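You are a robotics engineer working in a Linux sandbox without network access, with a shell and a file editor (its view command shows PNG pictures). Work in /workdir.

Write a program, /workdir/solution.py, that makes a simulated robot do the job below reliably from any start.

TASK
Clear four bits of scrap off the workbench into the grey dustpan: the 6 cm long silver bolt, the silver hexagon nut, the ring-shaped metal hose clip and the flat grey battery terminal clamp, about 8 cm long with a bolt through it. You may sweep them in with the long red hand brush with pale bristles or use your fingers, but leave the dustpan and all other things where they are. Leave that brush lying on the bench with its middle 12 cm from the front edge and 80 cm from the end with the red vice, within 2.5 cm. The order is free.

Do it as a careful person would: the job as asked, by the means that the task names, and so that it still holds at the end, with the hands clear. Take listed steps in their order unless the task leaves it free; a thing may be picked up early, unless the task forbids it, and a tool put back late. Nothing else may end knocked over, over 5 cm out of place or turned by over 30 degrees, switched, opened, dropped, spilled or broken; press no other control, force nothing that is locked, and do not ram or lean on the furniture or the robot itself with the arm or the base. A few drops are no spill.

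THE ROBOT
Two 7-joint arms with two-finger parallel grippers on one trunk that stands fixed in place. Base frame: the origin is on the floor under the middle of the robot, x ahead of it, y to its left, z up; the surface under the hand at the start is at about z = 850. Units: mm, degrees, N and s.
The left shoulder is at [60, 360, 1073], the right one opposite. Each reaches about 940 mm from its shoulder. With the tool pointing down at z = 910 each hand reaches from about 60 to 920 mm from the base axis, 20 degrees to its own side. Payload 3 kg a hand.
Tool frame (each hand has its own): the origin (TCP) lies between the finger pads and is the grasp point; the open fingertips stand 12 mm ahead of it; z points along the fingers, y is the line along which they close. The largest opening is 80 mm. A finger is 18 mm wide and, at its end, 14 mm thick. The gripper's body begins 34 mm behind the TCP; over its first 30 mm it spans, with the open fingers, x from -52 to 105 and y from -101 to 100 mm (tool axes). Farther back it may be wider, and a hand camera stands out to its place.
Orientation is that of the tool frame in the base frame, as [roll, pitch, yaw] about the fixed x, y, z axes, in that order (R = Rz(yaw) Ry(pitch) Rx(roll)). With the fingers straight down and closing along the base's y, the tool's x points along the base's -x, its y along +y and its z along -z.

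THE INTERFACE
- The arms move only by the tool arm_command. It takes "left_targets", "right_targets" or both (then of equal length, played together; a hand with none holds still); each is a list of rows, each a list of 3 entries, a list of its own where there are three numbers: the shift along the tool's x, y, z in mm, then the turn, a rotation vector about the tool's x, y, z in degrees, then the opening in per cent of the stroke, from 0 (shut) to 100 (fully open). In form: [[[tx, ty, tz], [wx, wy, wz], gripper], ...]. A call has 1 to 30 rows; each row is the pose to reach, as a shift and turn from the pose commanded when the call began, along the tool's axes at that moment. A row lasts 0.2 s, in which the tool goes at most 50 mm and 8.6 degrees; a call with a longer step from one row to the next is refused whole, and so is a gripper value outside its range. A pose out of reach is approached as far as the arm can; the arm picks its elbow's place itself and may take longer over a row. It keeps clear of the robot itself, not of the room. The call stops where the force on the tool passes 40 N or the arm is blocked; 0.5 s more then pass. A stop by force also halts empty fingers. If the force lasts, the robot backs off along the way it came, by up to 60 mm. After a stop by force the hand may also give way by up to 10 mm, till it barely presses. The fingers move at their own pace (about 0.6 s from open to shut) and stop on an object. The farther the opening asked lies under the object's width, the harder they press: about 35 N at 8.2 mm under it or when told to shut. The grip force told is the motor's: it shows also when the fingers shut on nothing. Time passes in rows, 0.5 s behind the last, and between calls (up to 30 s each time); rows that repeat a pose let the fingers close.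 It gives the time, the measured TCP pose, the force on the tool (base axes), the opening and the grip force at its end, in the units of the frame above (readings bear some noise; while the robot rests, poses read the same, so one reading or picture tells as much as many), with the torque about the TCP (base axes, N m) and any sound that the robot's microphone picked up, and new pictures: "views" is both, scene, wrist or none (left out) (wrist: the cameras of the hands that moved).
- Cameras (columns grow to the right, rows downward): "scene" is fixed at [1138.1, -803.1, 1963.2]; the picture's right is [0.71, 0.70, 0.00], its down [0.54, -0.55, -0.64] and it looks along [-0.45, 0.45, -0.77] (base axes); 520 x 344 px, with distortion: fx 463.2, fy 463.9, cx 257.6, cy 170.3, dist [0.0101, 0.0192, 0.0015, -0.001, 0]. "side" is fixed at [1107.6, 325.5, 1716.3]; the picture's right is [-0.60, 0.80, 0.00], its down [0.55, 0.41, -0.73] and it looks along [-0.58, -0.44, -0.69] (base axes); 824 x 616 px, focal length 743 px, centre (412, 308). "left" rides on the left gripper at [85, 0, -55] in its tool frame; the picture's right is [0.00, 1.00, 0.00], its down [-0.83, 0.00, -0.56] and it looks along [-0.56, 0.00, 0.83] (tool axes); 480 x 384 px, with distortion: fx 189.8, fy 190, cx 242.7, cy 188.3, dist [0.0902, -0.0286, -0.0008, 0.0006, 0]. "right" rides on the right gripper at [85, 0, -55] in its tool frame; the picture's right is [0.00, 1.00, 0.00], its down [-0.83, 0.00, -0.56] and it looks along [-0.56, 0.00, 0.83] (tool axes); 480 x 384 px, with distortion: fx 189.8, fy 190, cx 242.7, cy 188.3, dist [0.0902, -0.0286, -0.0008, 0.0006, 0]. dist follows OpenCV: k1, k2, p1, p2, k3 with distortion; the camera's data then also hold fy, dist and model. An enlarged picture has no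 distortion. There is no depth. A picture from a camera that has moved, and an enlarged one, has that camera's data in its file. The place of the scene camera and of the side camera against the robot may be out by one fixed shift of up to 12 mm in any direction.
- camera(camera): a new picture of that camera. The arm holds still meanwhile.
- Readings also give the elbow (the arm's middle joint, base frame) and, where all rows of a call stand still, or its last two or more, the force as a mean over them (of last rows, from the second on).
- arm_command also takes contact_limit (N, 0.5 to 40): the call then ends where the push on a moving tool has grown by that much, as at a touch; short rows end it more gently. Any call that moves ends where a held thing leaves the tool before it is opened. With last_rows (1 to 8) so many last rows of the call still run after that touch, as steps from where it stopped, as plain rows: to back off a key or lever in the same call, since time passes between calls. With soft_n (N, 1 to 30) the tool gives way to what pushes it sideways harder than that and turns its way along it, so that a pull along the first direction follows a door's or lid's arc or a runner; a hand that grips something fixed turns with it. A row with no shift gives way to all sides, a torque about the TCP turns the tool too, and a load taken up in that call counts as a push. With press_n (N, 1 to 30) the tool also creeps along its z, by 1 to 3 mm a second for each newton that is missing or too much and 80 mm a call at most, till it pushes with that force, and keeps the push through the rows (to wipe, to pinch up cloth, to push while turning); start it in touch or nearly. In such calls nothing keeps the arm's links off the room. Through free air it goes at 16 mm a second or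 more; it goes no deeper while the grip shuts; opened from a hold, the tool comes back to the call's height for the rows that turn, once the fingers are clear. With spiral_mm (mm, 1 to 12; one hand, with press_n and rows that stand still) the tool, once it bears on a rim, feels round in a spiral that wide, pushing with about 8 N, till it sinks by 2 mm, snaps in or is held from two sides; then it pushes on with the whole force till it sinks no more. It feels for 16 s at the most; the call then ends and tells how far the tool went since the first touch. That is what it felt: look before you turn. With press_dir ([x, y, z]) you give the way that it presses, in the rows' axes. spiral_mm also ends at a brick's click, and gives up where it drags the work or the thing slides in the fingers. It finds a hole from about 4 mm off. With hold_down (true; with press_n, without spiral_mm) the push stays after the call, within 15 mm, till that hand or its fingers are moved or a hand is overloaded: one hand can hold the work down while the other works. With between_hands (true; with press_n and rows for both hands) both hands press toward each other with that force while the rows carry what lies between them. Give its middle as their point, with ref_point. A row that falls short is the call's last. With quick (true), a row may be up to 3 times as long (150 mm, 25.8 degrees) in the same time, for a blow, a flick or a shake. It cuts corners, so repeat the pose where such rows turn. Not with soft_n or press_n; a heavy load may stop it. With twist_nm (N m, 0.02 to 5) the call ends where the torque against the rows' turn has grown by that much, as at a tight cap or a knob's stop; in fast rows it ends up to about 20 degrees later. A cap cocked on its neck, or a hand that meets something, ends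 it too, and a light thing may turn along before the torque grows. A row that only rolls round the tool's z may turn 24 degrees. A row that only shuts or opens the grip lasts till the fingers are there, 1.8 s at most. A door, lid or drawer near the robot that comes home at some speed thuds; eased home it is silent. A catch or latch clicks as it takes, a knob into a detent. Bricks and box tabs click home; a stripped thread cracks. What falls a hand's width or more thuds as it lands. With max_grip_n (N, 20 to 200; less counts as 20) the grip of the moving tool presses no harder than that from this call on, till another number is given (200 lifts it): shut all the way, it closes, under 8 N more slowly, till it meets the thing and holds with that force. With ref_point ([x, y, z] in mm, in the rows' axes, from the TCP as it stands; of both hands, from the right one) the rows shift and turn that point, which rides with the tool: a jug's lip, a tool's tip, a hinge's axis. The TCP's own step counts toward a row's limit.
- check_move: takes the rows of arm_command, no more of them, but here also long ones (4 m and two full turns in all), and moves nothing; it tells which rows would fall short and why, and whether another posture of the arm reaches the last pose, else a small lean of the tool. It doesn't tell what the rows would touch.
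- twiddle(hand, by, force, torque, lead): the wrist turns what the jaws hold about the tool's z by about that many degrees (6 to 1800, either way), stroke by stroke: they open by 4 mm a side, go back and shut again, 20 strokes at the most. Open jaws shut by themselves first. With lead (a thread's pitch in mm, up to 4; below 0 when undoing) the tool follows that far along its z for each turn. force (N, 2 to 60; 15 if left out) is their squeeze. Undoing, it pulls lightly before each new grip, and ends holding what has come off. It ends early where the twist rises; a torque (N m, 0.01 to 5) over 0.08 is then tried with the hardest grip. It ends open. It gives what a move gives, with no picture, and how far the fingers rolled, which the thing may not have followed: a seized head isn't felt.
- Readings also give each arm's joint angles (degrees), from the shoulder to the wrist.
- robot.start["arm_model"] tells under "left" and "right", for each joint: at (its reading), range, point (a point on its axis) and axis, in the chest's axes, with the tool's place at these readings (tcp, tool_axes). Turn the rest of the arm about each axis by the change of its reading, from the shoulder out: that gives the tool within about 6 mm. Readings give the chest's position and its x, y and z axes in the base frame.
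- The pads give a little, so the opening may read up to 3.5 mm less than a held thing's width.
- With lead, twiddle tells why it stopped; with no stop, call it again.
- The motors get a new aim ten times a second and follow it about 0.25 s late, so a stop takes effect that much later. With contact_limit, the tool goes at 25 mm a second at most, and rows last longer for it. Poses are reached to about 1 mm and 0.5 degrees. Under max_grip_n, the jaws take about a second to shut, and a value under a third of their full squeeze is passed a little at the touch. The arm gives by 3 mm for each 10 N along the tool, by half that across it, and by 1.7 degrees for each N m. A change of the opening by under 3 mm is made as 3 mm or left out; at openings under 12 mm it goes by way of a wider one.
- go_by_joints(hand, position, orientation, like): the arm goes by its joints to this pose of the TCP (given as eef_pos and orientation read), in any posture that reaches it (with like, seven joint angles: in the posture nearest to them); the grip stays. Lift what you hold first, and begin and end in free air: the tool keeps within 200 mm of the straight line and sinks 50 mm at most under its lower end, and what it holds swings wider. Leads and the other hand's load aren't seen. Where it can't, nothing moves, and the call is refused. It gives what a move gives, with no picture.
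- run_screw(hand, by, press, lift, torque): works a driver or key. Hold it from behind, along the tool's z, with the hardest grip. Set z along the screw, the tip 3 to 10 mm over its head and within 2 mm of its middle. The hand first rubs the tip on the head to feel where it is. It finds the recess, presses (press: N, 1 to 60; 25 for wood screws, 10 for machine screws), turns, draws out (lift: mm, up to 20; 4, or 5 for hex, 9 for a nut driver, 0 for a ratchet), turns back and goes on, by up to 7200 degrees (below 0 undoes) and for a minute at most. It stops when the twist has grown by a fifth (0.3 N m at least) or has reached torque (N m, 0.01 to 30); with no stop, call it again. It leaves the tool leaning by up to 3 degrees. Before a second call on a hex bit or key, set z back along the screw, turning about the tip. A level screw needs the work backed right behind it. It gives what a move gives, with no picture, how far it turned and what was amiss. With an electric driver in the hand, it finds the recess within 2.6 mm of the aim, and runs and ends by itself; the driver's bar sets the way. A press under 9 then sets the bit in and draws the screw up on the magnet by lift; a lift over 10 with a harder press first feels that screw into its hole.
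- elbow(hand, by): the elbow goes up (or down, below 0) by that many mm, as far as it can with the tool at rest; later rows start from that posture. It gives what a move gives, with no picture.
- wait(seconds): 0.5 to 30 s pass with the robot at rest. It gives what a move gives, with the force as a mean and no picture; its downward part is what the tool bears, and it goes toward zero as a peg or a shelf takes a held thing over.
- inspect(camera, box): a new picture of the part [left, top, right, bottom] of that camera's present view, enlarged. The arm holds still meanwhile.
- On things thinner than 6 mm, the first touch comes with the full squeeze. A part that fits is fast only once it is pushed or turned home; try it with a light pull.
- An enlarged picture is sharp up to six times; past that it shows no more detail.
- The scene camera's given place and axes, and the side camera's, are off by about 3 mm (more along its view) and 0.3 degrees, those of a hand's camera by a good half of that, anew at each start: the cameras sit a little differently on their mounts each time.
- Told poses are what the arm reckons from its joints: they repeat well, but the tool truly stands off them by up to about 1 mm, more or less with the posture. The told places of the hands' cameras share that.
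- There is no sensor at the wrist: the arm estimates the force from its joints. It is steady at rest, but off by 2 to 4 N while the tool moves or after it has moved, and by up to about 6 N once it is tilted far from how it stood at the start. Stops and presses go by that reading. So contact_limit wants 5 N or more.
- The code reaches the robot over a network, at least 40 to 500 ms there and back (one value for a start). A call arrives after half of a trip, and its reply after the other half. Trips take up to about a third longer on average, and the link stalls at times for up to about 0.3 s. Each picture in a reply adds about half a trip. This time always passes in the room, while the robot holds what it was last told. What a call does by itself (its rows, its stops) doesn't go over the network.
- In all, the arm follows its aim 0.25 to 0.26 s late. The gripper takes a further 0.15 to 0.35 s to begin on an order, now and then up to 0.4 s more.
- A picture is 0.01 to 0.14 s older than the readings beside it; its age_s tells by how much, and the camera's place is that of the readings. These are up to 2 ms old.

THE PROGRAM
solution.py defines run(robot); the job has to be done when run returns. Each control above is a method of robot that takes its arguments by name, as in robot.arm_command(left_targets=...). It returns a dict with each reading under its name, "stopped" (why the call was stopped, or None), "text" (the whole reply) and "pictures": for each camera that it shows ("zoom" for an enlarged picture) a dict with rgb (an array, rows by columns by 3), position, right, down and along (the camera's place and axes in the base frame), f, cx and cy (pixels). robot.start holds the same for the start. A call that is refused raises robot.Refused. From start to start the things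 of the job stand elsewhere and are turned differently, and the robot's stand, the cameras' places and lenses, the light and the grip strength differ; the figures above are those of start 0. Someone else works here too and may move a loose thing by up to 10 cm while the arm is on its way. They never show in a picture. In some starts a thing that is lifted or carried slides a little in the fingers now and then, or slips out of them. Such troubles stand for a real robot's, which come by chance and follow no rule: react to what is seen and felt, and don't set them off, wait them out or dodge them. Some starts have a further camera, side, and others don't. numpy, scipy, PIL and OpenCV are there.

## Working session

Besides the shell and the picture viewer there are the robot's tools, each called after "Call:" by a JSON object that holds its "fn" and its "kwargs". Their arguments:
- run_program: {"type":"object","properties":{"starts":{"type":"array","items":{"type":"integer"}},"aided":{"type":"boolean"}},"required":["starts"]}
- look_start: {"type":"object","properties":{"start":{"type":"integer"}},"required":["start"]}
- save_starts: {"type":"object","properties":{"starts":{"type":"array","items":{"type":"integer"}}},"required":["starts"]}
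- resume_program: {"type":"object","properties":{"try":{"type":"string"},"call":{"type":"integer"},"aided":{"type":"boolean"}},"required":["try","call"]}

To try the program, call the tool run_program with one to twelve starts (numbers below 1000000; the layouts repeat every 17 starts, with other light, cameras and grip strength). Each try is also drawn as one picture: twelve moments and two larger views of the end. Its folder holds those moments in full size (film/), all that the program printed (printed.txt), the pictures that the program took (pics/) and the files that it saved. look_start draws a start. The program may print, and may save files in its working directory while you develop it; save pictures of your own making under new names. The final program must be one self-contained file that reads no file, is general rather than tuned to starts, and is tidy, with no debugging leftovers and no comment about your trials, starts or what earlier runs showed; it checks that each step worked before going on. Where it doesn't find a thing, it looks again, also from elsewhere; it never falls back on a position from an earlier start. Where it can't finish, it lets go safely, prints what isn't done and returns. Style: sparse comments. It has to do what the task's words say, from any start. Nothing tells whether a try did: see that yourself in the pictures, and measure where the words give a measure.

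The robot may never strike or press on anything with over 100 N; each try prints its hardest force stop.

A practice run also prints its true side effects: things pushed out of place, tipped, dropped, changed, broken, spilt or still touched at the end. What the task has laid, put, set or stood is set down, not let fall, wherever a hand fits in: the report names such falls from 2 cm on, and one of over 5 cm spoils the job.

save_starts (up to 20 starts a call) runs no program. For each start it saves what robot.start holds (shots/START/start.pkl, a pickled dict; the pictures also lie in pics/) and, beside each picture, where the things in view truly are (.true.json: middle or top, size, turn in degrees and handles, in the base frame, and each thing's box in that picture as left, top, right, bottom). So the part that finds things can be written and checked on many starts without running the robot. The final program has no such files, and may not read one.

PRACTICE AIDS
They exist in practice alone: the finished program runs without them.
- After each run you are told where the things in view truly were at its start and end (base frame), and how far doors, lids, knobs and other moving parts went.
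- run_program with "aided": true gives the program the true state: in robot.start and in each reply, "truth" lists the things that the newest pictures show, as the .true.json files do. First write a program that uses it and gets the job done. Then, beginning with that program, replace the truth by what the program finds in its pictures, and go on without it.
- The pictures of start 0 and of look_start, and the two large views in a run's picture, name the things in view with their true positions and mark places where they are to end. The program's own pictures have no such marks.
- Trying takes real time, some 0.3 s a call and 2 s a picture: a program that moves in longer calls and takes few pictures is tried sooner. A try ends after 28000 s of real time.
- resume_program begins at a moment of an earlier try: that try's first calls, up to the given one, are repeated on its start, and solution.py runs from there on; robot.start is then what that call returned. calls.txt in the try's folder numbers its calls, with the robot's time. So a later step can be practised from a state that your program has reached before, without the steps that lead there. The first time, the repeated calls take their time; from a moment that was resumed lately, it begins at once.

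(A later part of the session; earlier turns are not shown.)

View /tmp/a.png

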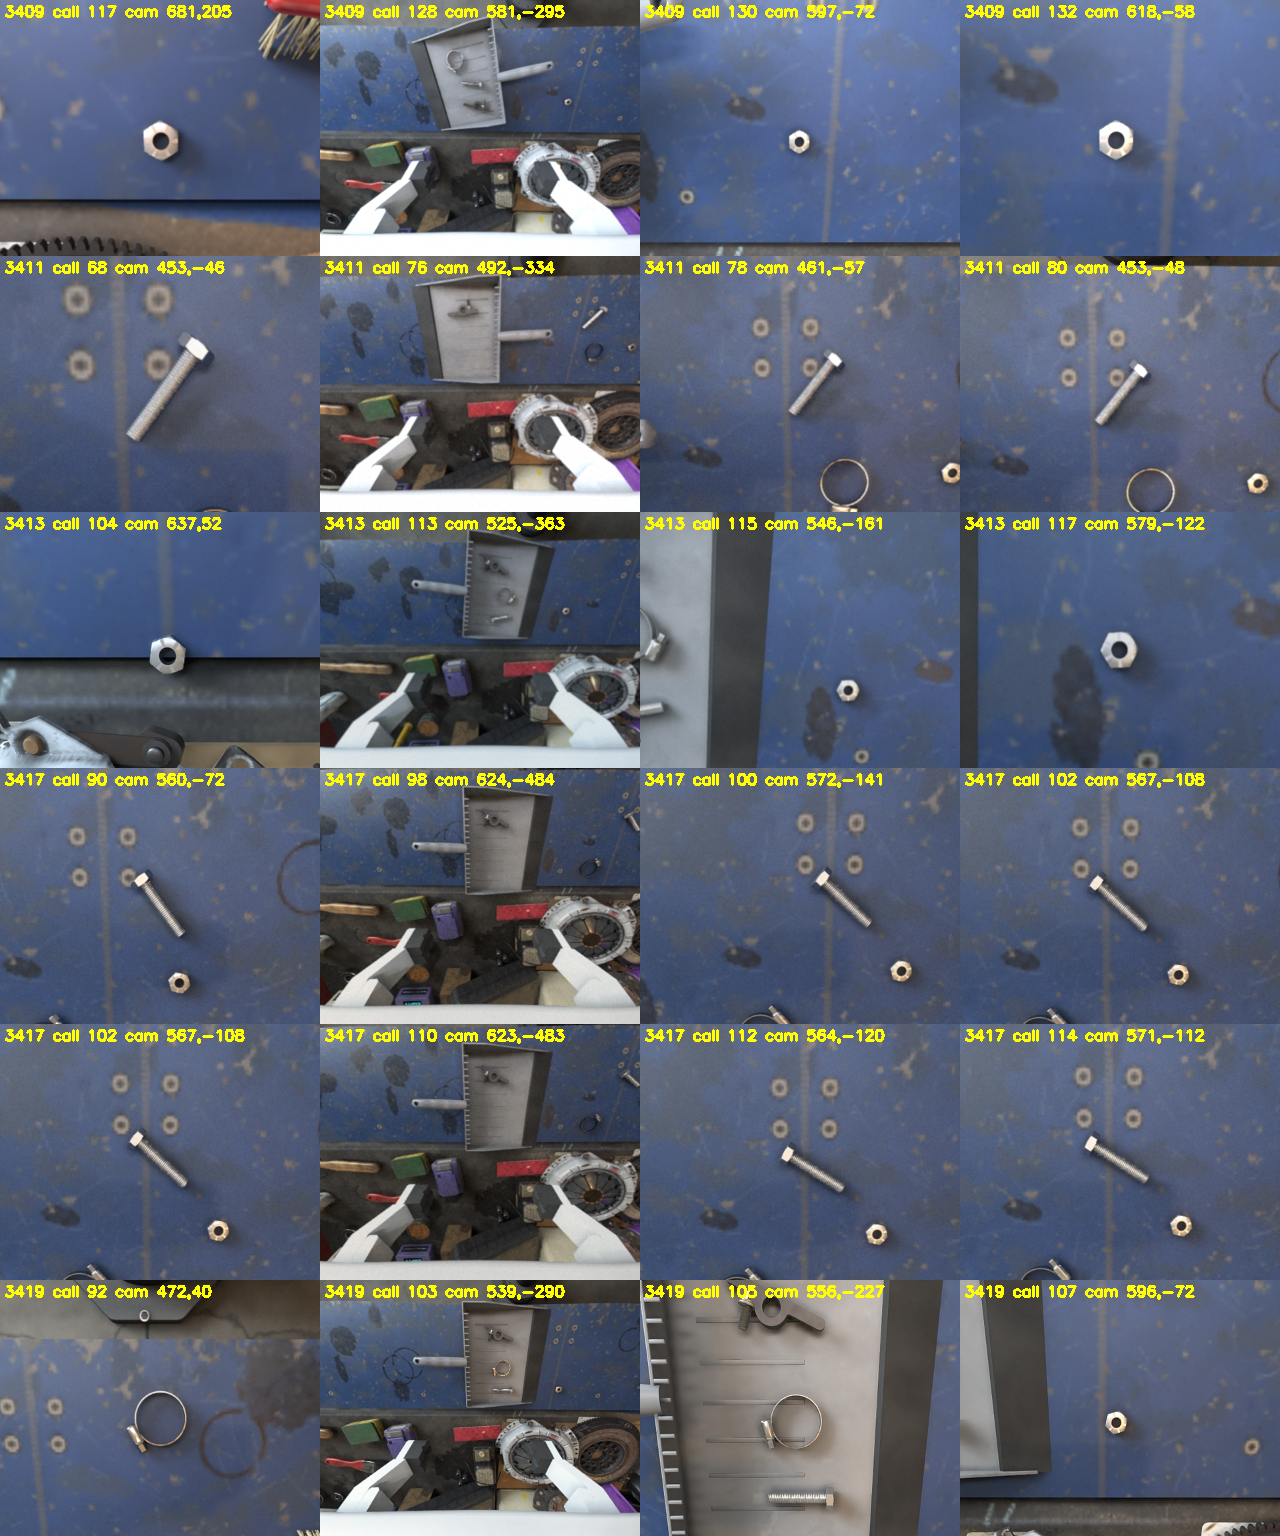

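Call:
{"fn": "run_program", "kwargs": {"starts": [3421,3422,3423,3424,3425,118406,227319,336242,445175,554108,663041,771974]}}

```text
start 3421: the program ran to its end; ended at 409 s after 157 calls; force stops 0; side effects: none; picture: runs/047_start3421/film.png
truly, at the start (base frame, mm): bolt middle [446.0, 122.0, 859.0], turned -10.0 degrees; dustpan top [560.0, -250.0, 855.0], turned -90.0 degrees; nut middle [584.0, 47.0, 854.0], turned 158.0 degrees; hose clip middle [532.0, 120.0, 856.0], turned 13.0 degrees; battery terminal clamp middle [782.0, -258.0, 859.0], turned -98.0 degrees; hand brush middle [472.0, 347.0, 889.0], turned -90.0 degrees; cover bolt middle [720.0, 186.0, 884.0], turned -90.0 degrees; small washer middle [724.0, 310.0, 853.0], turned -90.0 degrees; black card end middle [765.0, 318.0, 853.0], turned to 0.0 degrees (shut 0.0, open 150.0); cover bolt middle [809.0, 275.0, 884.0], turned -90.0 degrees; dustpan middle [560.0, -212.0, 882.0], turned -90.0 degrees; purple battery pack release button middle [823.0, 366.0, 895.0], slid to -0.0 (shut 0.0, open 3.0); plastic tag middle [730.0, 115.0, 851.0], turned -90.0 degrees; cover bolt middle [753.0, 66.0, 884.0], turned -90.0 degrees; flattened wiper sleeve middle [831.0, 316.0, 853.0], turned -90.0 degrees; plastic tag middle [731.0, -119.0, 851.0], turned -90.0 degrees
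truly, at the end (base frame, mm): bolt middle [641.0, -279.0, 863.0], turned 89.0 degrees; dustpan top [560.0, -250.0, 855.0], turned -90.0 degrees; nut middle [610.0, -223.0, 857.0], turned -165.0 degrees; hose clip middle [577.0, -282.0, 860.0], turned 1.0 degrees; battery terminal clamp middle [497.0, -260.0, 860.0], turned -78.0 degrees; hand brush middle [530.0, 173.0, 889.0], turned -90.0 degrees; spare purple pack release button middle [753.0, -502.0, 892.0], slid to -0.0 (shut 0.0, open 3.0); parts scale tare button middle [739.0, 570.0, 869.0], slid to -0.0 (shut 0.0, open 2.0)
truly, parts that move: black card end turns from 0 (shut) to 150 (open) degrees: 0 at the start, 0 to 0 on the way, 0 at the end; purple battery pack release button slides from 0 (shut) to 3 (open) mm: -0 at the start, -0 to -0 on the way, -0 at the end; parts scale tare button slides from 0 (shut) to 2 (open) mm: -0 at the start, -0 to -0 on the way, -0 at the end; vice jaw slides from 0 (shut) to 80 (open) mm: 0 at the start, 0 to 0 on the way, 0 at the end; vice screw bar turns from 0 (shut) to 200 (open) degrees: 0 at the start, 0 to 0 on the way, 0 at the end; spare purple pack release button slides from 0 (shut) to 3 (open) mm: -0 at the start, -0 to -0 on the way, -0 at the end; round cream release button slides from 0 (shut) to 4 (open) mm: -0 at the start, -0 to -0 on the way, -0 at the end; terminal clamp bolt turns from 0 (shut) to 720 (open) degrees: -0 at the start, -0 to -0 on the way, 0 at the end
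Done: the scrap is in the dustpan and the brush is at its place.

start 3422: the program ran to its end; ended at 422 s after 165 calls; force stops 0; side effects: none; picture: runs/047_start3422/film.png
truly, at the start (base frame, mm): bolt middle [512.0, 28.0, 859.0], turned 82.0 degrees; dustpan top [560.0, -350.0, 855.0], turned -90.0 degrees; nut middle [606.0, -66.0, 854.0], turned 148.0 degrees; hose clip middle [655.0, 31.0, 856.0], turned -44.0 degrees; battery terminal clamp middle [782.0, -358.0, 859.0], turned -98.0 degrees; hand brush middle [483.0, 224.0, 889.0], turned -90.0 degrees; workbench top top [930.0, -120.0, 850.0], turned -90.0 degrees; dustpan middle [560.0, -312.0, 882.0], turned -90.0 degrees; cover bolt middle [720.0, 86.0, 884.0], turned -90.0 degrees; plastic tag middle [731.0, -219.0, 851.0], turned -90.0 degrees; round cream release button middle [824.0, -336.0, 900.0], slid to -0.0 (shut 0.0, open 4.0); terminal clamp bolt middle [781.0, -338.0, 861.0], turned to -0.0 degrees (shut 0.0, open 720.0); red box flap middle [777.0, -340.0, 851.0], turned -90.0 degrees; cover bolt middle [753.0, -34.0, 884.0], turned -90.0 degrees; small washer middle [724.0, 210.0, 853.0], turned -90.0 degrees; plastic tag middle [730.0, 15.0, 851.0], turned -90.0 degrees
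truly, at the end (base frame, mm): bolt middle [638.0, -377.0, 863.0], turned 89.0 degrees; dustpan top [560.0, -350.0, 855.0], turned -90.0 degrees; nut middle [606.0, -393.0, 858.0], turned 120.0 degrees; hose clip middle [551.0, -374.0, 860.0], turned -89.0 degrees; battery terminal clamp middle [494.0, -359.0, 860.0], turned -78.0 degrees; hand brush middle [530.0, 69.0, 889.0], turned -90.0 degrees; workbench top top [930.0, -120.0, 850.0], turned -90.0 degrees; vice jaw middle [420.0, 760.0, 920.0], slid to 0.0 (shut 0.0, open 80.0); terminal clamp bolt middle [486.0, -340.0, 862.0], turned to -0.0 degrees (shut 0.0, open 720.0); dustpan middle [560.0, -312.0, 882.0], turned -90.0 degrees; vice screw bar middle [345.0, 760.0, 896.0], turned to 0.0 degrees (shut 0.0, open 200.0); spare purple pack release button middle [753.0, -602.0, 892.0], slid to -0.0 (shut 0.0, open 3.0); parts scale tare button middle [739.0, 470.0, 869.0], slid to -0.0 (shut 0.0, open 2.0)
truly, parts that move: round cream release button slides from 0 (shut) to 4 (open) mm: -0 at the start, -0 to -0 on the way, -0 at the end; terminal clamp bolt turns from 0 (shut) to 720 (open) degrees: -0 at the start, -0 to -0 on the way, -0 at the end; spare purple pack release button slides from 0 (shut) to 3 (open) mm: -0 at the start, -0 to -0 on the way, -0 at the end; black card end turns from 0 (shut) to 150 (open) degrees: 0 at the start, 0 to 0 on the way, 0 at the end; vice jaw slides from 0 (shut) to 80 (open) mm: 0 at the start, 0 to 0 on the way, 0 at the end; vice screw bar turns from 0 (shut) to 200 (open) degrees: 0 at the start, 0 to 0 on the way, 0 at the end; parts scale tare button slides from 0 (shut) to 2 (open) mm: -0 at the start, -0 to -0 on the way, -0 at the end; purple battery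 pack release button slides from 0 (shut) to 3 (open) mm: -0 at the start, -0 to -0 on the way, -0 at the end
Done: the scrap is in the dustpan and the brush is at its place.

start 3423: the program ran to its end; ended at 390 s after 161 calls; force stops 0; side effects: none; picture: runs/047_start3423/film.png
truly, at the start (base frame, mm): bolt middle [491.0, 2.0, 859.0], turned -160.0 degrees; dustpan top [510.0, -250.0, 855.0], turned -90.0 degrees; nut middle [431.0, -12.0, 854.0], turned 32.0 degrees; hose clip middle [462.0, 105.0, 856.0], turned -40.0 degrees; battery terminal clamp middle [732.0, -258.0, 859.0], turned -98.0 degrees; hand brush middle [581.0, 337.0, 889.0], turned -90.0 degrees; cover bolt middle [670.0, 186.0, 884.0], turned -90.0 degrees; cover bolt middle [703.0, 66.0, 884.0], turned -90.0 degrees; plastic tag middle [680.0, 115.0, 851.0], turned -90.0 degrees; small washer middle [674.0, 310.0, 853.0], turned -90.0 degrees; cover bolt middle [759.0, 275.0, 884.0], turned -90.0 degrees; black card end middle [715.0, 318.0, 853.0], turned to 0.0 degrees (shut 0.0, open 150.0); dustpan middle [510.0, -212.0, 882.0], turned -90.0 degrees; round cream release button middle [774.0, -236.0, 900.0], slid to -0.0 (shut 0.0, open 4.0); flywheel middle [791.0, 154.0, 875.0], turned -90.0 degrees; purple battery pack release button middle [773.0, 366.0, 895.0], slid to -0.0 (shut 0.0, open 3.0)
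truly, at the end (base frame, mm): bolt middle [508.0, -240.0, 862.0], turned -76.0 degrees; dustpan top [510.0, -250.0, 855.0], turned -90.0 degrees; nut middle [493.0, -292.0, 858.0], turned 30.0 degrees; hose clip middle [555.0, -278.0, 860.0], turned -28.0 degrees; battery terminal clamp middle [446.0, -261.0, 860.0], turned -77.0 degrees; hand brush middle [478.0, 169.0, 889.0], turned -90.0 degrees; spare purple pack release button middle [703.0, -502.0, 892.0], slid to -0.0 (shut 0.0, open 3.0); parts scale tare button middle [689.0, 570.0, 869.0], slid to -0.0 (shut 0.0, open 2.0); sponge middle [710.0, -610.0, 866.0]; small washer middle [674.0, 310.0, 853.0], turned -90.0 degrees; terminal clamp bolt middle [438.0, -242.0, 862.0], turned to -0.0 degrees (shut 0.0, open 720.0); spare purple pack middle [750.0, -495.0, 875.0], turned -82.0 degrees
truly, parts that move: black card end turns from 0 (shut) to 150 (open) degrees: 0 at the start, 0 to 0 on the way, 0 at the end; round cream release button slides from 0 (shut) to 4 (open) mm: -0 at the start, -0 to -0 on the way, -0 at the end; purple battery pack release button slides from 0 (shut) to 3 (open) mm: -0 at the start, -0 to -0 on the way, -0 at the end; spare purple pack release button slides from 0 (shut) to 3 (open) mm: -0 at the start, -0 to -0 on the way, -0 at the end; parts scale tare button slides from 0 (shut) to 2 (open) mm: -0 at the start, -0 to -0 on the way, -0 at the end; vice jaw slides from 0 (shut) to 80 (open) mm: 0 at the start, 0 to 0 on the way, 0 at the end; terminal clamp bolt turns from 0 (shut) to 720 (open) degrees: -0 at the start, -0 to -0 on the way, -0 at the end; black card end turns from 0 (shut) to 150 (open) degrees: 0 at the start, 0 to 0 on the way, 0 at the end
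Done: the scrap is in the dustpan and the brush is at its place.

start 3424: the program ran to its end; ended at 359 s after 144 calls; force stops 0; side effects: none; picture: runs/047_start3424/film.png
truly, at the start (base frame, mm): bolt middle [548.0, -38.0, 859.0], turned 117.0 degrees; dustpan top [520.0, -344.0, 855.0], turned 100.0 degrees; nut middle [500.0, 11.0, 854.0], turned -91.0 degrees; hose clip middle [640.0, 158.0, 856.0], turned 85.0 degrees; battery terminal clamp middle [782.0, -308.0, 859.0], turned -98.0 degrees; hand brush middle [483.0, 304.0, 889.0], turned -90.0 degrees; cover bolt middle [720.0, 136.0, 884.0], turned -90.0 degrees; small washer middle [724.0, 260.0, 853.0], turned -90.0 degrees; cover bolt middle [809.0, 225.0, 884.0], turned -90.0 degrees; black card end middle [765.0, 268.0, 853.0], turned to 0.0 degrees (shut 0.0, open 150.0); purple battery pack release button middle [823.0, 316.0, 895.0], slid to -0.0 (shut 0.0, open 3.0); dustpan middle [527.0, -381.0, 882.0], turned 100.0 degrees; plastic tag middle [730.0, 65.0, 851.0], turned -90.0 degrees; flattened wiper sleeve middle [831.0, 266.0, 853.0], turned -90.0 degrees; cover bolt middle [753.0, 16.0, 884.0], turned -90.0 degrees; purple battery pack middle [869.0, 306.0, 878.0], turned -102.0 degrees
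truly, at the end (base frame, mm): bolt middle [579.0, -309.0, 863.0], turned 114.0 degrees; dustpan top [520.0, -344.0, 855.0], turned 100.0 degrees; nut middle [433.0, -316.0, 858.0], turned -111.0 degrees; hose clip middle [519.0, -320.0, 860.0], turned 74.0 degrees; battery terminal clamp middle [458.0, -361.0, 860.0], turned 82.0 degrees; hand brush middle [528.0, 117.0, 889.0], turned -90.0 degrees; terminal clamp bolt middle [459.0, -381.0, 861.0], turned to -0.0 degrees (shut 0.0, open 720.0); dustpan middle [527.0, -381.0, 882.0], turned 100.0 degrees; vice jaw middle [420.0, 810.0, 920.0], slid to 0.0 (shut 0.0, open 80.0); spare purple pack release button middle [753.0, -552.0, 892.0], slid to -0.0 (shut 0.0, open 3.0); parts scale tare button middle [739.0, 520.0, 869.0], slid to -0.0 (shut 0.0, open 2.0)
truly, parts that move: black card end turns from 0 (shut) to 150 (open) degrees: 0 at the start, 0 to 0 on the way, 0 at the end; purple battery pack release button slides from 0 (shut) to 3 (open) mm: -0 at the start, -0 to -0 on the way, -0 at the end; vice jaw slides from 0 (shut) to 80 (open) mm: 0 at the start, 0 to 0 on the way, 0 at the end; parts scale tare button slides from 0 (shut) to 2 (open) mm: -0 at the start, -0 to -0 on the way, -0 at the end; spare purple pack release button slides from 0 (shut) to 3 (open) mm: -0 at the start, -0 to -0 on the way, -0 at the end; vice screw bar turns from 0 (shut) to 200 (open) degrees: 0 at the start, 0 to 0 on the way, 0 at the end; round cream release button slides from 0 (shut) to 4 (open) mm: -0 at the start, -0 to -0 on the way, -0 at the end; terminal clamp bolt turns from 0 (shut) to 720 (open) degrees: -0 at the start, -0 to -0 on the way, -0 at the end
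Done: the scrap is in the dustpan and the brush is at its place.

start 3425: the program ran to its end; ended at 434 s after 164 calls; force stops 0; side effects: none; picture: runs/047_start3425/film.png
truly, at the start (base frame, mm): bolt middle [535.0, 69.0, 859.0], turned -134.0 degrees; dustpan top [563.0, -212.0, 855.0], turned 90.0 degrees; nut middle [551.0, 147.0, 854.0], turned 173.0 degrees; hose clip middle [570.0, -27.0, 856.0], turned 65.0 degrees; battery terminal clamp middle [782.0, -258.0, 859.0], turned -98.0 degrees; hand brush middle [638.0, 351.0, 889.0], turned -90.0 degrees; workbench top top [930.0, -20.0, 850.0], turned -90.0 degrees; dustpan middle [563.0, -250.0, 882.0], turned 90.0 degrees; round cream release button middle [824.0, -236.0, 900.0], slid to -0.0 (shut 0.0, open 4.0); plastic tag middle [731.0, -119.0, 851.0], turned -90.0 degrees; terminal clamp bolt middle [781.0, -238.0, 861.0], turned to -0.0 degrees (shut 0.0, open 720.0); red box flap middle [777.0, -240.0, 851.0], turned -90.0 degrees; cover bolt middle [720.0, 186.0, 884.0], turned -90.0 degrees; pressure plate middle [836.0, -61.0, 894.0], turned -90.0 degrees; dusty battery pack middle [875.0, -227.0, 884.0], turned -85.0 degrees; small washer middle [724.0, 310.0, 853.0], turned -90.0 degrees
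truly, at the end (base frame, mm): bolt middle [642.0, -184.0, 863.0], turned -91.0 degrees; dustpan top [563.0, -212.0, 855.0], turned 90.0 degrees; nut middle [610.0, -187.0, 858.0], turned 179.0 degrees; hose clip middle [564.0, -225.0, 860.0], turned 16.0 degrees; battery terminal clamp middle [500.0, -221.0, 860.0], turned -93.0 degrees; hand brush middle [530.0, 167.0, 889.0], turned -90.0 degrees; spare purple pack release button middle [753.0, -502.0, 892.0], slid to -0.0 (shut 0.0, open 3.0); parts scale tare button middle [739.0, 570.0, 869.0], slid to -0.0 (shut 0.0, open 2.0)
truly, parts that move: round cream release button slides from 0 (shut) to 4 (open) mm: -0 at the start, -0 to -0 on the way, -0 at the end; terminal clamp bolt turns from 0 (shut) to 720 (open) degrees: -0 at the start, -0 to -0 on the way, 0 at the end; spare purple pack release button slides from 0 (shut) to 3 (open) mm: -0 at the start, -0 to -0 on the way, -0 at the end; black card end turns from 0 (shut) to 150 (open) degrees: 0 at the start, 0 to 0 on the way, 0 at the end; parts scale tare button slides from 0 (shut) to 2 (open) mm: -0 at the start, -0 to -0 on the way, -0 at the end; vice jaw slides from 0 (shut) to 80 (open) mm: 0 at the start, 0 to 0 on the way, 0 at the end; vice screw bar turns from 0 (shut) to 200 (open) degrees: 0 at the start, 0 to 0 on the way, 0 at the end; purple battery pack release button slides from 0 (shut) to 3 (open) mm: -0 at the start, -0 to -0 on the way, -0 at the end
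Done: the scrap is in the dustpan and the brush is at its place.

start 118406: the program ran to its end; ended at 467 s after 191 calls; force stops 0; side effects: none; picture: runs/047_start118406/film.png
truly, at the start (base frame, mm): bolt middle [457.0, 79.0, 859.0], turned -8.0 degrees; dustpan top [541.0, -421.0, 855.0], turned 98.0 degrees; nut middle [477.0, -68.0, 854.0], turned -171.0 degrees; hose clip middle [656.0, 135.0, 856.0], turned -149.0 degrees; battery terminal clamp middle [782.0, -358.0, 859.0], turned -98.0 degrees; hand brush middle [527.0, 242.0, 889.0], turned -90.0 degrees; workbench top top [930.0, -120.0, 850.0], turned -90.0 degrees; dustpan middle [546.0, -458.0, 882.0], turned 98.0 degrees; plastic tag middle [731.0, -219.0, 851.0], turned -90.0 degrees; round cream release button middle [824.0, -336.0, 900.0], slid to -0.0 (shut 0.0, open 4.0); terminal clamp bolt middle [781.0, -338.0, 861.0], turned to -0.0 degrees (shut 0.0, open 720.0); red box flap middle [777.0, -340.0, 851.0], turned -90.0 degrees; pressure plate middle [836.0, -161.0, 894.0], turned -90.0 degrees; small washer middle [724.0, 210.0, 853.0], turned -90.0 degrees; cover bolt middle [720.0, 86.0, 884.0], turned -90.0 degrees; purple battery pack release button middle [823.0, 266.0, 895.0], slid to -0.0 (shut 0.0, open 3.0)
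truly, at the end (base frame, mm): bolt middle [614.0, -383.0, 863.0], turned -84.0 degrees; dustpan top [541.0, -421.0, 855.0], turned 98.0 degrees; nut middle [568.0, -392.0, 858.0], turned -172.0 degrees; hose clip middle [579.0, -443.0, 860.0], turned 113.0 degrees; battery terminal clamp middle [478.0, -438.0, 860.0], turned 80.0 degrees; hand brush middle [531.0, 70.0, 889.0], turned -90.0 degrees; workbench top top [930.0, -120.0, 850.0], turned -90.0 degrees; terminal clamp bolt middle [478.0, -458.0, 861.0], turned to -0.0 degrees (shut 0.0, open 720.0); dustpan middle [546.0, -458.0, 882.0], turned 98.0 degrees; vice jaw middle [420.0, 760.0, 920.0], slid to 0.0 (shut 0.0, open 80.0); vice screw bar middle [345.0, 760.0, 896.0], turned to 0.0 degrees (shut 0.0, open 200.0); spare purple pack release button middle [753.0, -602.0, 892.0], slid to -0.0 (shut 0.0, open 3.0); parts scale tare button middle [739.0, 470.0, 869.0], slid to -0.0 (shut 0.0, open 2.0)
truly, parts that move: round cream release button slides from 0 (shut) to 4 (open) mm: -0 at the start, -0 to -0 on the way, -0 at the end; terminal clamp bolt turns from 0 (shut) to 720 (open) degrees: -0 at the start, -0 to -0 on the way, -0 at the end; purple battery pack release button slides from 0 (shut) to 3 (open) mm: -0 at the start, -0 to -0 on the way, -0 at the end; black card end turns from 0 (shut) to 150 (open) degrees: 0 at the start, 0 to 0 on the way, 0 at the end; parts scale tare button slides from 0 (shut) to 2 (open) mm: -0 at the start, -0 to -0 on the way, -0 at the end; vice jaw slides from 0 (shut) to 80 (open) mm: 0 at the start, 0 to 0 on the way, 0 at the end; vice screw bar turns from 0 (shut) to 200 (open) degrees: 0 at the start, 0 to 0 on the way, 0 at the end; spare purple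 pack release button slides from 0 (shut) to 3 (open) mm: -0 at the start, -0 to -0 on the way, -0 at the end
Done: the scrap is in the dustpan and the brush is at its place.

start 227319: the program ran to its end; ended at 406 s after 174 calls; force stops 0; side effects: none; picture: runs/047_start227319/film.png
truly, at the start (base frame, mm): bolt middle [494.0, -65.0, 859.0], turned -144.0 degrees; dustpan top [563.0, -394.0, 855.0], turned 102.0 degrees; nut middle [507.0, 18.0, 854.0], turned -143.0 degrees; hose clip middle [573.0, 46.0, 856.0], turned 26.0 degrees; battery terminal clamp middle [832.0, -358.0, 859.0], turned -98.0 degrees; hand brush middle [679.0, 286.0, 889.0], turned -90.0 degrees; dustpan middle [571.0, -431.0, 882.0], turned 102.0 degrees; cover bolt middle [770.0, 86.0, 884.0], turned -90.0 degrees; plastic tag middle [781.0, -219.0, 851.0], turned -90.0 degrees; small washer middle [774.0, 210.0, 853.0], turned -90.0 degrees; round cream release button middle [874.0, -336.0, 900.0], slid to -0.0 (shut 0.0, open 4.0); terminal clamp bolt middle [831.0, -338.0, 861.0], turned to -0.0 degrees (shut 0.0, open 720.0); red box flap middle [827.0, -340.0, 851.0], turned -90.0 degrees; cover bolt middle [859.0, 175.0, 884.0], turned -90.0 degrees; black card end middle [815.0, 218.0, 853.0], turned to 0.0 degrees (shut 0.0, open 150.0); purple battery pack release button middle [873.0, 266.0, 895.0], slid to -0.0 (shut 0.0, open 3.0)
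truly, at the end (base frame, mm): bolt middle [635.0, -353.0, 863.0], turned -79.0 degrees; dustpan top [563.0, -394.0, 855.0], turned 102.0 degrees; nut middle [527.0, -376.0, 858.0], turned 177.0 degrees; hose clip middle [575.0, -372.0, 860.0], turned 29.0 degrees; battery terminal clamp middle [497.0, -400.0, 860.0], turned 80.0 degrees; hand brush middle [579.0, 69.0, 889.0], turned -90.0 degrees; terminal clamp bolt middle [497.0, -420.0, 862.0], turned to -0.0 degrees (shut 0.0, open 720.0); dustpan middle [571.0, -431.0, 882.0], turned 102.0 degrees; vice jaw middle [470.0, 760.0, 920.0], slid to 0.0 (shut 0.0, open 80.0); vice screw bar middle [395.0, 760.0, 896.0], turned to 0.0 degrees (shut 0.0, open 200.0)
truly, parts that move: round cream release button slides from 0 (shut) to 4 (open) mm: -0 at the start, -0 to -0 on the way, -0 at the end; terminal clamp bolt turns from 0 (shut) to 720 (open) degrees: -0 at the start, -0 to -0 on the way, -0 at the end; black card end turns from 0 (shut) to 150 (open) degrees: 0 at the start, 0 to 0 on the way, 0 at the end; purple battery pack release button slides from 0 (shut) to 3 (open) mm: -0 at the start, -0 to -0 on the way, -0 at the end; vice jaw slides from 0 (shut) to 80 (open) mm: 0 at the start, 0 to 0 on the way, 0 at the end; vice screw bar turns from 0 (shut) to 200 (open) degrees: 0 at the start, 0 to 0 on the way, 0 at the end; parts scale tare button slides from 0 (shut) to 2 (open) mm: -0 at the start, -0 to -0 on the way, -0 at the end; spare purple pack release button slides from 0 (shut) to 3 (open) mm: -0 at the start, -0 to -0 on the way, -0 at the end
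Done: the scrap is in the dustpan and the brush is at its place.

start 336242: the program ran to its end; ended at 388 s after 150 calls; force stops 0; side effects: none; picture: runs/047_start336242/film.png
truly, at the start (base frame, mm): bolt middle [586.0, -10.0, 859.0], turned -125.0 degrees; dustpan top [560.0, -300.0, 855.0], turned -90.0 degrees; nut middle [546.0, 47.0, 854.0], turned -134.0 degrees; hose clip middle [462.0, 165.0, 856.0], turned -155.0 degrees; battery terminal clamp middle [782.0, -308.0, 859.0], turned -98.0 degrees; hand brush middle [526.0, 319.0, 889.0], turned -90.0 degrees; small washer middle [724.0, 260.0, 853.0], turned -90.0 degrees; cover bolt middle [720.0, 136.0, 884.0], turned -90.0 degrees; black card end middle [765.0, 268.0, 853.0], turned to 0.0 degrees (shut 0.0, open 150.0); dustpan middle [560.0, -262.0, 882.0], turned -90.0 degrees; purple battery pack release button middle [823.0, 316.0, 895.0], slid to -0.0 (shut 0.0, open 3.0); cover bolt middle [809.0, 225.0, 884.0], turned -90.0 degrees; flattened wiper sleeve middle [831.0, 266.0, 853.0], turned -90.0 degrees; parts scale tare button middle [739.0, 520.0, 869.0], slid to -0.0 (shut 0.0, open 2.0); plastic tag middle [730.0, 65.0, 851.0], turned -90.0 degrees; purple battery pack middle [869.0, 306.0, 878.0], turned -102.0 degrees
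truly, at the end (base frame, mm): bolt middle [638.0, -330.0, 863.0], turned 90.0 degrees; dustpan top [560.0, -300.0, 855.0], turned -90.0 degrees; nut middle [607.0, -327.0, 858.0], turned -120.0 degrees; hose clip middle [605.0, -266.0, 860.0], turned -166.0 degrees; battery terminal clamp middle [494.0, -307.0, 860.0], turned -82.0 degrees; hand brush middle [527.0, 122.0, 889.0], turned -90.0 degrees; vice jaw middle [420.0, 810.0, 920.0], slid to 0.0 (shut 0.0, open 80.0); terminal clamp bolt middle [487.0, -288.0, 862.0], turned to -0.0 degrees (shut 0.0, open 720.0); dustpan middle [560.0, -262.0, 882.0], turned -90.0 degrees; spare purple pack release button middle [753.0, -552.0, 892.0], slid to -0.0 (shut 0.0, open 3.0); parts scale tare button middle [739.0, 520.0, 869.0], slid to -0.0 (shut 0.0, open 2.0); vice screw bar middle [345.0, 810.0, 896.0], turned to 0.0 degrees (shut 0.0, open 200.0)
truly, parts that move: black card end turns from 0 (shut) to 150 (open) degrees: 0 at the start, 0 to 0 on the way, 0 at the end; purple battery pack release button slides from 0 (shut) to 3 (open) mm: -0 at the start, -0 to -0 on the way, -0 at the end; parts scale tare button slides from 0 (shut) to 2 (open) mm: -0 at the start, -0 to -0 on the way, -0 at the end; vice jaw slides from 0 (shut) to 80 (open) mm: 0 at the start, 0 to 0 on the way, 0 at the end; vice screw bar turns from 0 (shut) to 200 (open) degrees: 0 at the start, 0 to 0 on the way, 0 at the end; spare purple pack release button slides from 0 (shut) to 3 (open) mm: -0 at the start, -0 to -0 on the way, -0 at the end; round cream release button slides from 0 (shut) to 4 (open) mm: -0 at the start, -0 to -0 on the way, -0 at the end; terminal clamp bolt turns from 0 (shut) to 720 (open) degrees: -0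 at the start, -0 to -0 on the way, -0 at the end
Done: the scrap is in the dustpan and the brush is at its place.

start 445175: the program ran to its end; ended at 384 s after 150 calls; force stops 0; side effects: none; picture: runs/047_start445175/film.png
truly, at the start (base frame, mm): bolt middle [510.0, -63.0, 859.0], turned 73.0 degrees; dustpan top [531.0, -323.0, 855.0], turned 84.0 degrees; nut middle [684.0, 30.0, 854.0], turned -11.0 degrees; hose clip middle [609.0, -72.0, 856.0], turned 82.0 degrees; battery terminal clamp middle [782.0, -208.0, 859.0], turned -98.0 degrees; hand brush middle [652.0, 375.0, 889.0], turned -90.0 degrees; workbench top top [930.0, 30.0, 850.0], turned -90.0 degrees; cover bolt middle [720.0, 236.0, 884.0], turned -90.0 degrees; round cream release button middle [824.0, -186.0, 900.0], slid to -0.0 (shut 0.0, open 4.0); terminal clamp bolt middle [781.0, -188.0, 861.0], turned to -0.0 degrees (shut 0.0, open 720.0); dustpan middle [527.0, -361.0, 882.0], turned 84.0 degrees; red box flap middle [777.0, -190.0, 851.0], turned -90.0 degrees; small washer middle [724.0, 360.0, 853.0], turned -90.0 degrees; plastic tag middle [731.0, -69.0, 851.0], turned -90.0 degrees; cover bolt middle [809.0, 325.0, 884.0], turned -90.0 degrees; plastic tag middle [730.0, 165.0, 851.0], turned -90.0 degrees
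truly, at the end (base frame, mm): bolt middle [597.0, -306.0, 863.0], turned 97.0 degrees; dustpan top [531.0, -323.0, 855.0], turned 84.0 degrees; nut middle [590.0, -358.0, 857.0], turned -81.0 degrees; hose clip middle [536.0, -301.0, 860.0], turned 38.0 degrees; battery terminal clamp middle [467.0, -306.0, 860.0], turned 67.0 degrees; hand brush middle [531.0, 216.0, 889.0], turned -89.0 degrees; workbench top top [930.0, 30.0, 850.0], turned -90.0 degrees; terminal clamp bolt middle [463.0, -326.0, 862.0], turned to 0.0 degrees (shut 0.0, open 720.0); dustpan middle [527.0, -361.0, 882.0], turned 84.0 degrees; spare purple pack release button middle [753.0, -452.0, 892.0], slid to -0.0 (shut 0.0, open 3.0)
truly, parts that move: round cream release button slides from 0 (shut) to 4 (open) mm: -0 at the start, -0 to -0 on the way, -0 at the end; terminal clamp bolt turns from 0 (shut) to 720 (open) degrees: -0 at the start, -0 to -0 on the way, 0 at the end; black card end turns from 0 (shut) to 150 (open) degrees: 0 at the start, 0 to 0 on the way, 0 at the end; purple battery pack release button slides from 0 (shut) to 3 (open) mm: -0 at the start, -0 to -0 on the way, -0 at the end; parts scale tare button slides from 0 (shut) to 2 (open) mm: -0 at the start, -0 to -0 on the way, -0 at the end; vice jaw slides from 0 (shut) to 80 (open) mm: 0 at the start, 0 to 0 on the way, 0 at the end; spare purple pack release button slides from 0 (shut) to 3 (open) mm: -0 at the start, -0 to -0 on the way, -0 at the end; black card end turns from 0 (shut) to 150 (open) degrees: 0 at the start, 0 to 0 on the way, 0 at the end
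Done: the scrap is in the dustpan and the brush is at its place.

start 554108: the program ran to its end; ended at 455 s after 181 calls; force stops 0; side effects: none; picture: runs/047_start554108/film.png
truly, at the start (base frame, mm): bolt middle [465.0, -13.0, 859.0], turned -97.0 degrees; dustpan top [518.0, -411.0, 855.0], turned 96.0 degrees; nut middle [589.0, -58.0, 854.0], turned 141.0 degrees; hose clip middle [639.0, 65.0, 856.0], turned -31.0 degrees; battery terminal clamp middle [782.0, -358.0, 859.0], turned -98.0 degrees; hand brush middle [509.0, 246.0, 889.0], turned -90.0 degrees; workbench top top [930.0, -120.0, 850.0], turned -90.0 degrees; cover bolt middle [720.0, 86.0, 884.0], turned -90.0 degrees; small washer middle [724.0, 210.0, 853.0], turned -90.0 degrees; cover bolt middle [809.0, 175.0, 884.0], turned -90.0 degrees; purple battery pack release button middle [823.0, 266.0, 895.0], slid to -0.0 (shut 0.0, open 3.0); black card end middle [765.0, 218.0, 853.0], turned to 0.0 degrees (shut 0.0, open 150.0); dustpan middle [522.0, -449.0, 882.0], turned 96.0 degrees; flattened wiper sleeve middle [831.0, 216.0, 853.0], turned -90.0 degrees; purple battery pack middle [869.0, 256.0, 878.0], turned -102.0 degrees; plastic tag middle [730.0, 15.0, 851.0], turned -90.0 degrees
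truly, at the end (base frame, mm): bolt middle [592.0, -376.0, 863.0], turned -86.0 degrees; dustpan top [518.0, -411.0, 855.0], turned 96.0 degrees; nut middle [562.0, -381.0, 858.0], turned 125.0 degrees; hose clip middle [514.0, -386.0, 860.0], turned -9.0 degrees; battery terminal clamp middle [452.0, -425.0, 860.0], turned 78.0 degrees; hand brush middle [528.0, 72.0, 889.0], turned -90.0 degrees; terminal clamp bolt middle [452.0, -446.0, 861.0], turned to -0.0 degrees (shut 0.0, open 720.0); dustpan middle [522.0, -449.0, 882.0], turned 96.0 degrees; vice jaw middle [420.0, 760.0, 920.0], slid to 0.0 (shut 0.0, open 80.0); vice screw bar middle [345.0, 760.0, 896.0], turned to 0.0 degrees (shut 0.0, open 200.0); spare purple pack release button middle [753.0, -602.0, 892.0], slid to -0.0 (shut 0.0, open 3.0); parts scale tare button middle [739.0, 470.0, 869.0], slid to -0.0 (shut 0.0, open 2.0)
truly, parts that move: purple battery pack release button slides from 0 (shut) to 3 (open) mm: -0 at the start, -0 to -0 on the way, -0 at the end; black card end turns from 0 (shut) to 150 (open) degrees: 0 at the start, 0 to 0 on the way, 0 at the end; vice jaw slides from 0 (shut) to 80 (open) mm: 0 at the start, 0 to 0 on the way, 0 at the end; parts scale tare button slides from 0 (shut) to 2 (open) mm: -0 at the start, -0 to -0 on the way, -0 at the end; spare purple pack release button slides from 0 (shut) to 3 (open) mm: -0 at the start, -0 to -0 on the way, -0 at the end; vice screw bar turns from 0 (shut) to 200 (open) degrees: 0 at the start, 0 to 0 on the way, 0 at the end; round cream release button slides from 0 (shut) to 4 (open) mm: -0 at the start, -0 to -0 on the way, -0 at the end; terminal clamp bolt turns from 0 (shut) to 720 (open) degrees: -0 at the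 start, -0 to -0 on the way, -0 at the end
Done: the scrap is in the dustpan and the brush is at its place.

start 663041: the program ran to its end; ended at 373 s after 145 calls; force stops 0; side effects: none; picture: runs/047_start663041/film.png
truly, at the start (base frame, mm): bolt middle [548.0, -38.0, 859.0], turned 117.0 degrees; dustpan top [520.0, -344.0, 855.0], turned 100.0 degrees; nut middle [500.0, 11.0, 854.0], turned -91.0 degrees; hose clip middle [640.0, 158.0, 856.0], turned 85.0 degrees; battery terminal clamp middle [782.0, -308.0, 859.0], turned -98.0 degrees; hand brush middle [483.0, 304.0, 889.0], turned -90.0 degrees; workbench top top [930.0, -70.0, 850.0], turned -90.0 degrees; dustpan middle [527.0, -381.0, 882.0], turned 100.0 degrees; cover bolt middle [720.0, 136.0, 884.0], turned -90.0 degrees; plastic tag middle [731.0, -169.0, 851.0], turned -90.0 degrees; small washer middle [724.0, 260.0, 853.0], turned -90.0 degrees; terminal clamp bolt middle [781.0, -288.0, 861.0], turned to -0.0 degrees (shut 0.0, open 720.0); red box flap middle [777.0, -290.0, 851.0], turned -90.0 degrees
truly, at the end (base frame, mm): bolt middle [579.0, -309.0, 863.0], turned 114.0 degrees; dustpan top [520.0, -344.0, 855.0], turned 100.0 degrees; nut middle [434.0, -319.0, 858.0], turned -111.0 degrees; hose clip middle [520.0, -322.0, 860.0], turned 69.0 degrees; battery terminal clamp middle [458.0, -367.0, 860.0], turned 78.0 degrees; hand brush middle [528.0, 119.0, 889.0], turned -90.0 degrees; workbench top top [930.0, -70.0, 850.0], turned -90.0 degrees; terminal clamp bolt middle [458.0, -388.0, 861.0], turned to -0.0 degrees (shut 0.0, open 720.0); dustpan middle [527.0, -381.0, 882.0], turned 100.0 degrees; vice jaw middle [420.0,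 810.0, 920.0], slid to 0.0 (shut 0.0, open 80.0); spare purple pack release button middle [753.0, -552.0, 892.0], slid to -0.0 (shut 0.0, open 3.0); parts scale tare button middle [739.0, 520.0, 869.0], slid to -0.0 (shut 0.0, open 2.0); vice screw bar middle [345.0, 810.0, 896.0], turned to 0.0 degrees (shut 0.0, open 200.0)
truly, parts that move: terminal clamp bolt turns from 0 (shut) to 720 (open) degrees: -0 at the start, -0 to -0 on the way, -0 at the end; spare purple pack release button slides from 0 (shut) to 3 (open) mm: -0 at the start, -0 to -0 on the way, -0 at the end; vice jaw slides from 0 (shut) to 80 (open) mm: 0 at the start, 0 to 0 on the way, 0 at the end; parts scale tare button slides from 0 (shut) to 2 (open) mm: -0 at the start, -0 to -0 on the way, -0 at the end; vice screw bar turns from 0 (shut) to 200 (open) degrees: 0 at the start, 0 to 0 on the way, 0 at the end; round cream release button slides from 0 (shut) to 4 (open) mm: -0 at the start, -0 to -0 on the way, -0 at the end; purple battery pack release button slides from 0 (shut) to 3 (open) mm: -0 at the start, -0 to -0 on the way, -0 at the end; black card end turns from 0 (shut) to 150 (open) degrees: 0 at the start, 0 to 0 on the way, 0 at the end
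Done: the scrap is in the dustpan and the brush is at its place.

start 771974: the program ran to its end; ended at 432 s after 143 calls; force stops 0; side effects: none; picture: runs/047_start771974/film.png
truly, at the start (base frame, mm): bolt middle [446.0, 122.0, 859.0], turned -10.0 degrees; dustpan top [560.0, -250.0, 855.0], turned -90.0 degrees; nut middle [584.0, 47.0, 854.0], turned 158.0 degrees; hose clip middle [532.0, 120.0, 856.0], turned 13.0 degrees; battery terminal clamp middle [782.0, -258.0, 859.0], turned -98.0 degrees; hand brush middle [472.0, 347.0, 889.0], turned -90.0 degrees; workbench top top [930.0, -20.0, 850.0], turned -90.0 degrees; cover bolt middle [720.0, 186.0, 884.0], turned -90.0 degrees; dustpan middle [560.0, -212.0, 882.0], turned -90.0 degrees; small washer middle [724.0, 310.0, 853.0], turned -90.0 degrees; cover bolt middle [809.0, 275.0, 884.0], turned -90.0 degrees; black card end middle [765.0, 318.0, 853.0], turned to 0.0 degrees (shut 0.0, open 150.0); purple battery pack release button middle [823.0, 366.0, 895.0], slid to -0.0 (shut 0.0, open 3.0); plastic tag middle [730.0, 115.0, 851.0], turned -90.0 degrees; cover bolt middle [753.0, 66.0, 884.0], turned -90.0 degrees; flattened wiper sleeve middle [831.0, 316.0, 853.0], turned -90.0 degrees
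truly, at the end (base frame, mm): bolt middle [637.0, -280.0, 863.0], turned 89.0 degrees; dustpan top [560.0, -250.0, 855.0], turned -90.0 degrees; nut middle [622.0, -224.0, 857.0], turned -165.0 degrees; hose clip middle [573.0, -285.0, 860.0], turned 2.0 degrees; battery terminal clamp middle [494.0, -261.0, 860.0], turned -80.0 degrees; hand brush middle [528.0, 173.0, 889.0], turned -90.0 degrees; workbench top top [930.0, -20.0, 850.0], turned -90.0 degrees; spare purple pack release button middle [753.0, -502.0, 892.0], slid to -0.0 (shut 0.0, open 3.0); parts scale tare button middle [739.0, 570.0, 869.0], slid to -0.0 (shut 0.0, open 2.0)
truly, parts that move: black card end turns from 0 (shut) to 150 (open) degrees: 0 at the start, 0 to 0 on the way, 0 at the end; purple battery pack release button slides from 0 (shut) to 3 (open) mm: -0 at the start, -0 to -0 on the way, -0 at the end; spare purple pack release button slides from 0 (shut) to 3 (open) mm: -0 at the start, -0 to -0 on the way, -0 at the end; parts scale tare button slides from 0 (shut) to 2 (open) mm: -0 at the start, -0 to -0 on the way, -0 at the end; vice jaw slides from 0 (shut) to 80 (open) mm: 0 at the start, 0 to 0 on the way, 0 at the end; vice screw bar turns from 0 (shut) to 200 (open) degrees: 0 at the start, 0 to 0 on the way, 0 at the end; round cream release button slides from 0 (shut) to 4 (open) mm: -0 at the start, -0 to -0 on the way, -0 at the end; terminal clamp bolt turns from 0 (shut) to 720 (open) degrees: -0 at the start, -0 to -0 on the way, -0 at the end
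Done: the scrap is in the dustpan and the brush is at its place.
```

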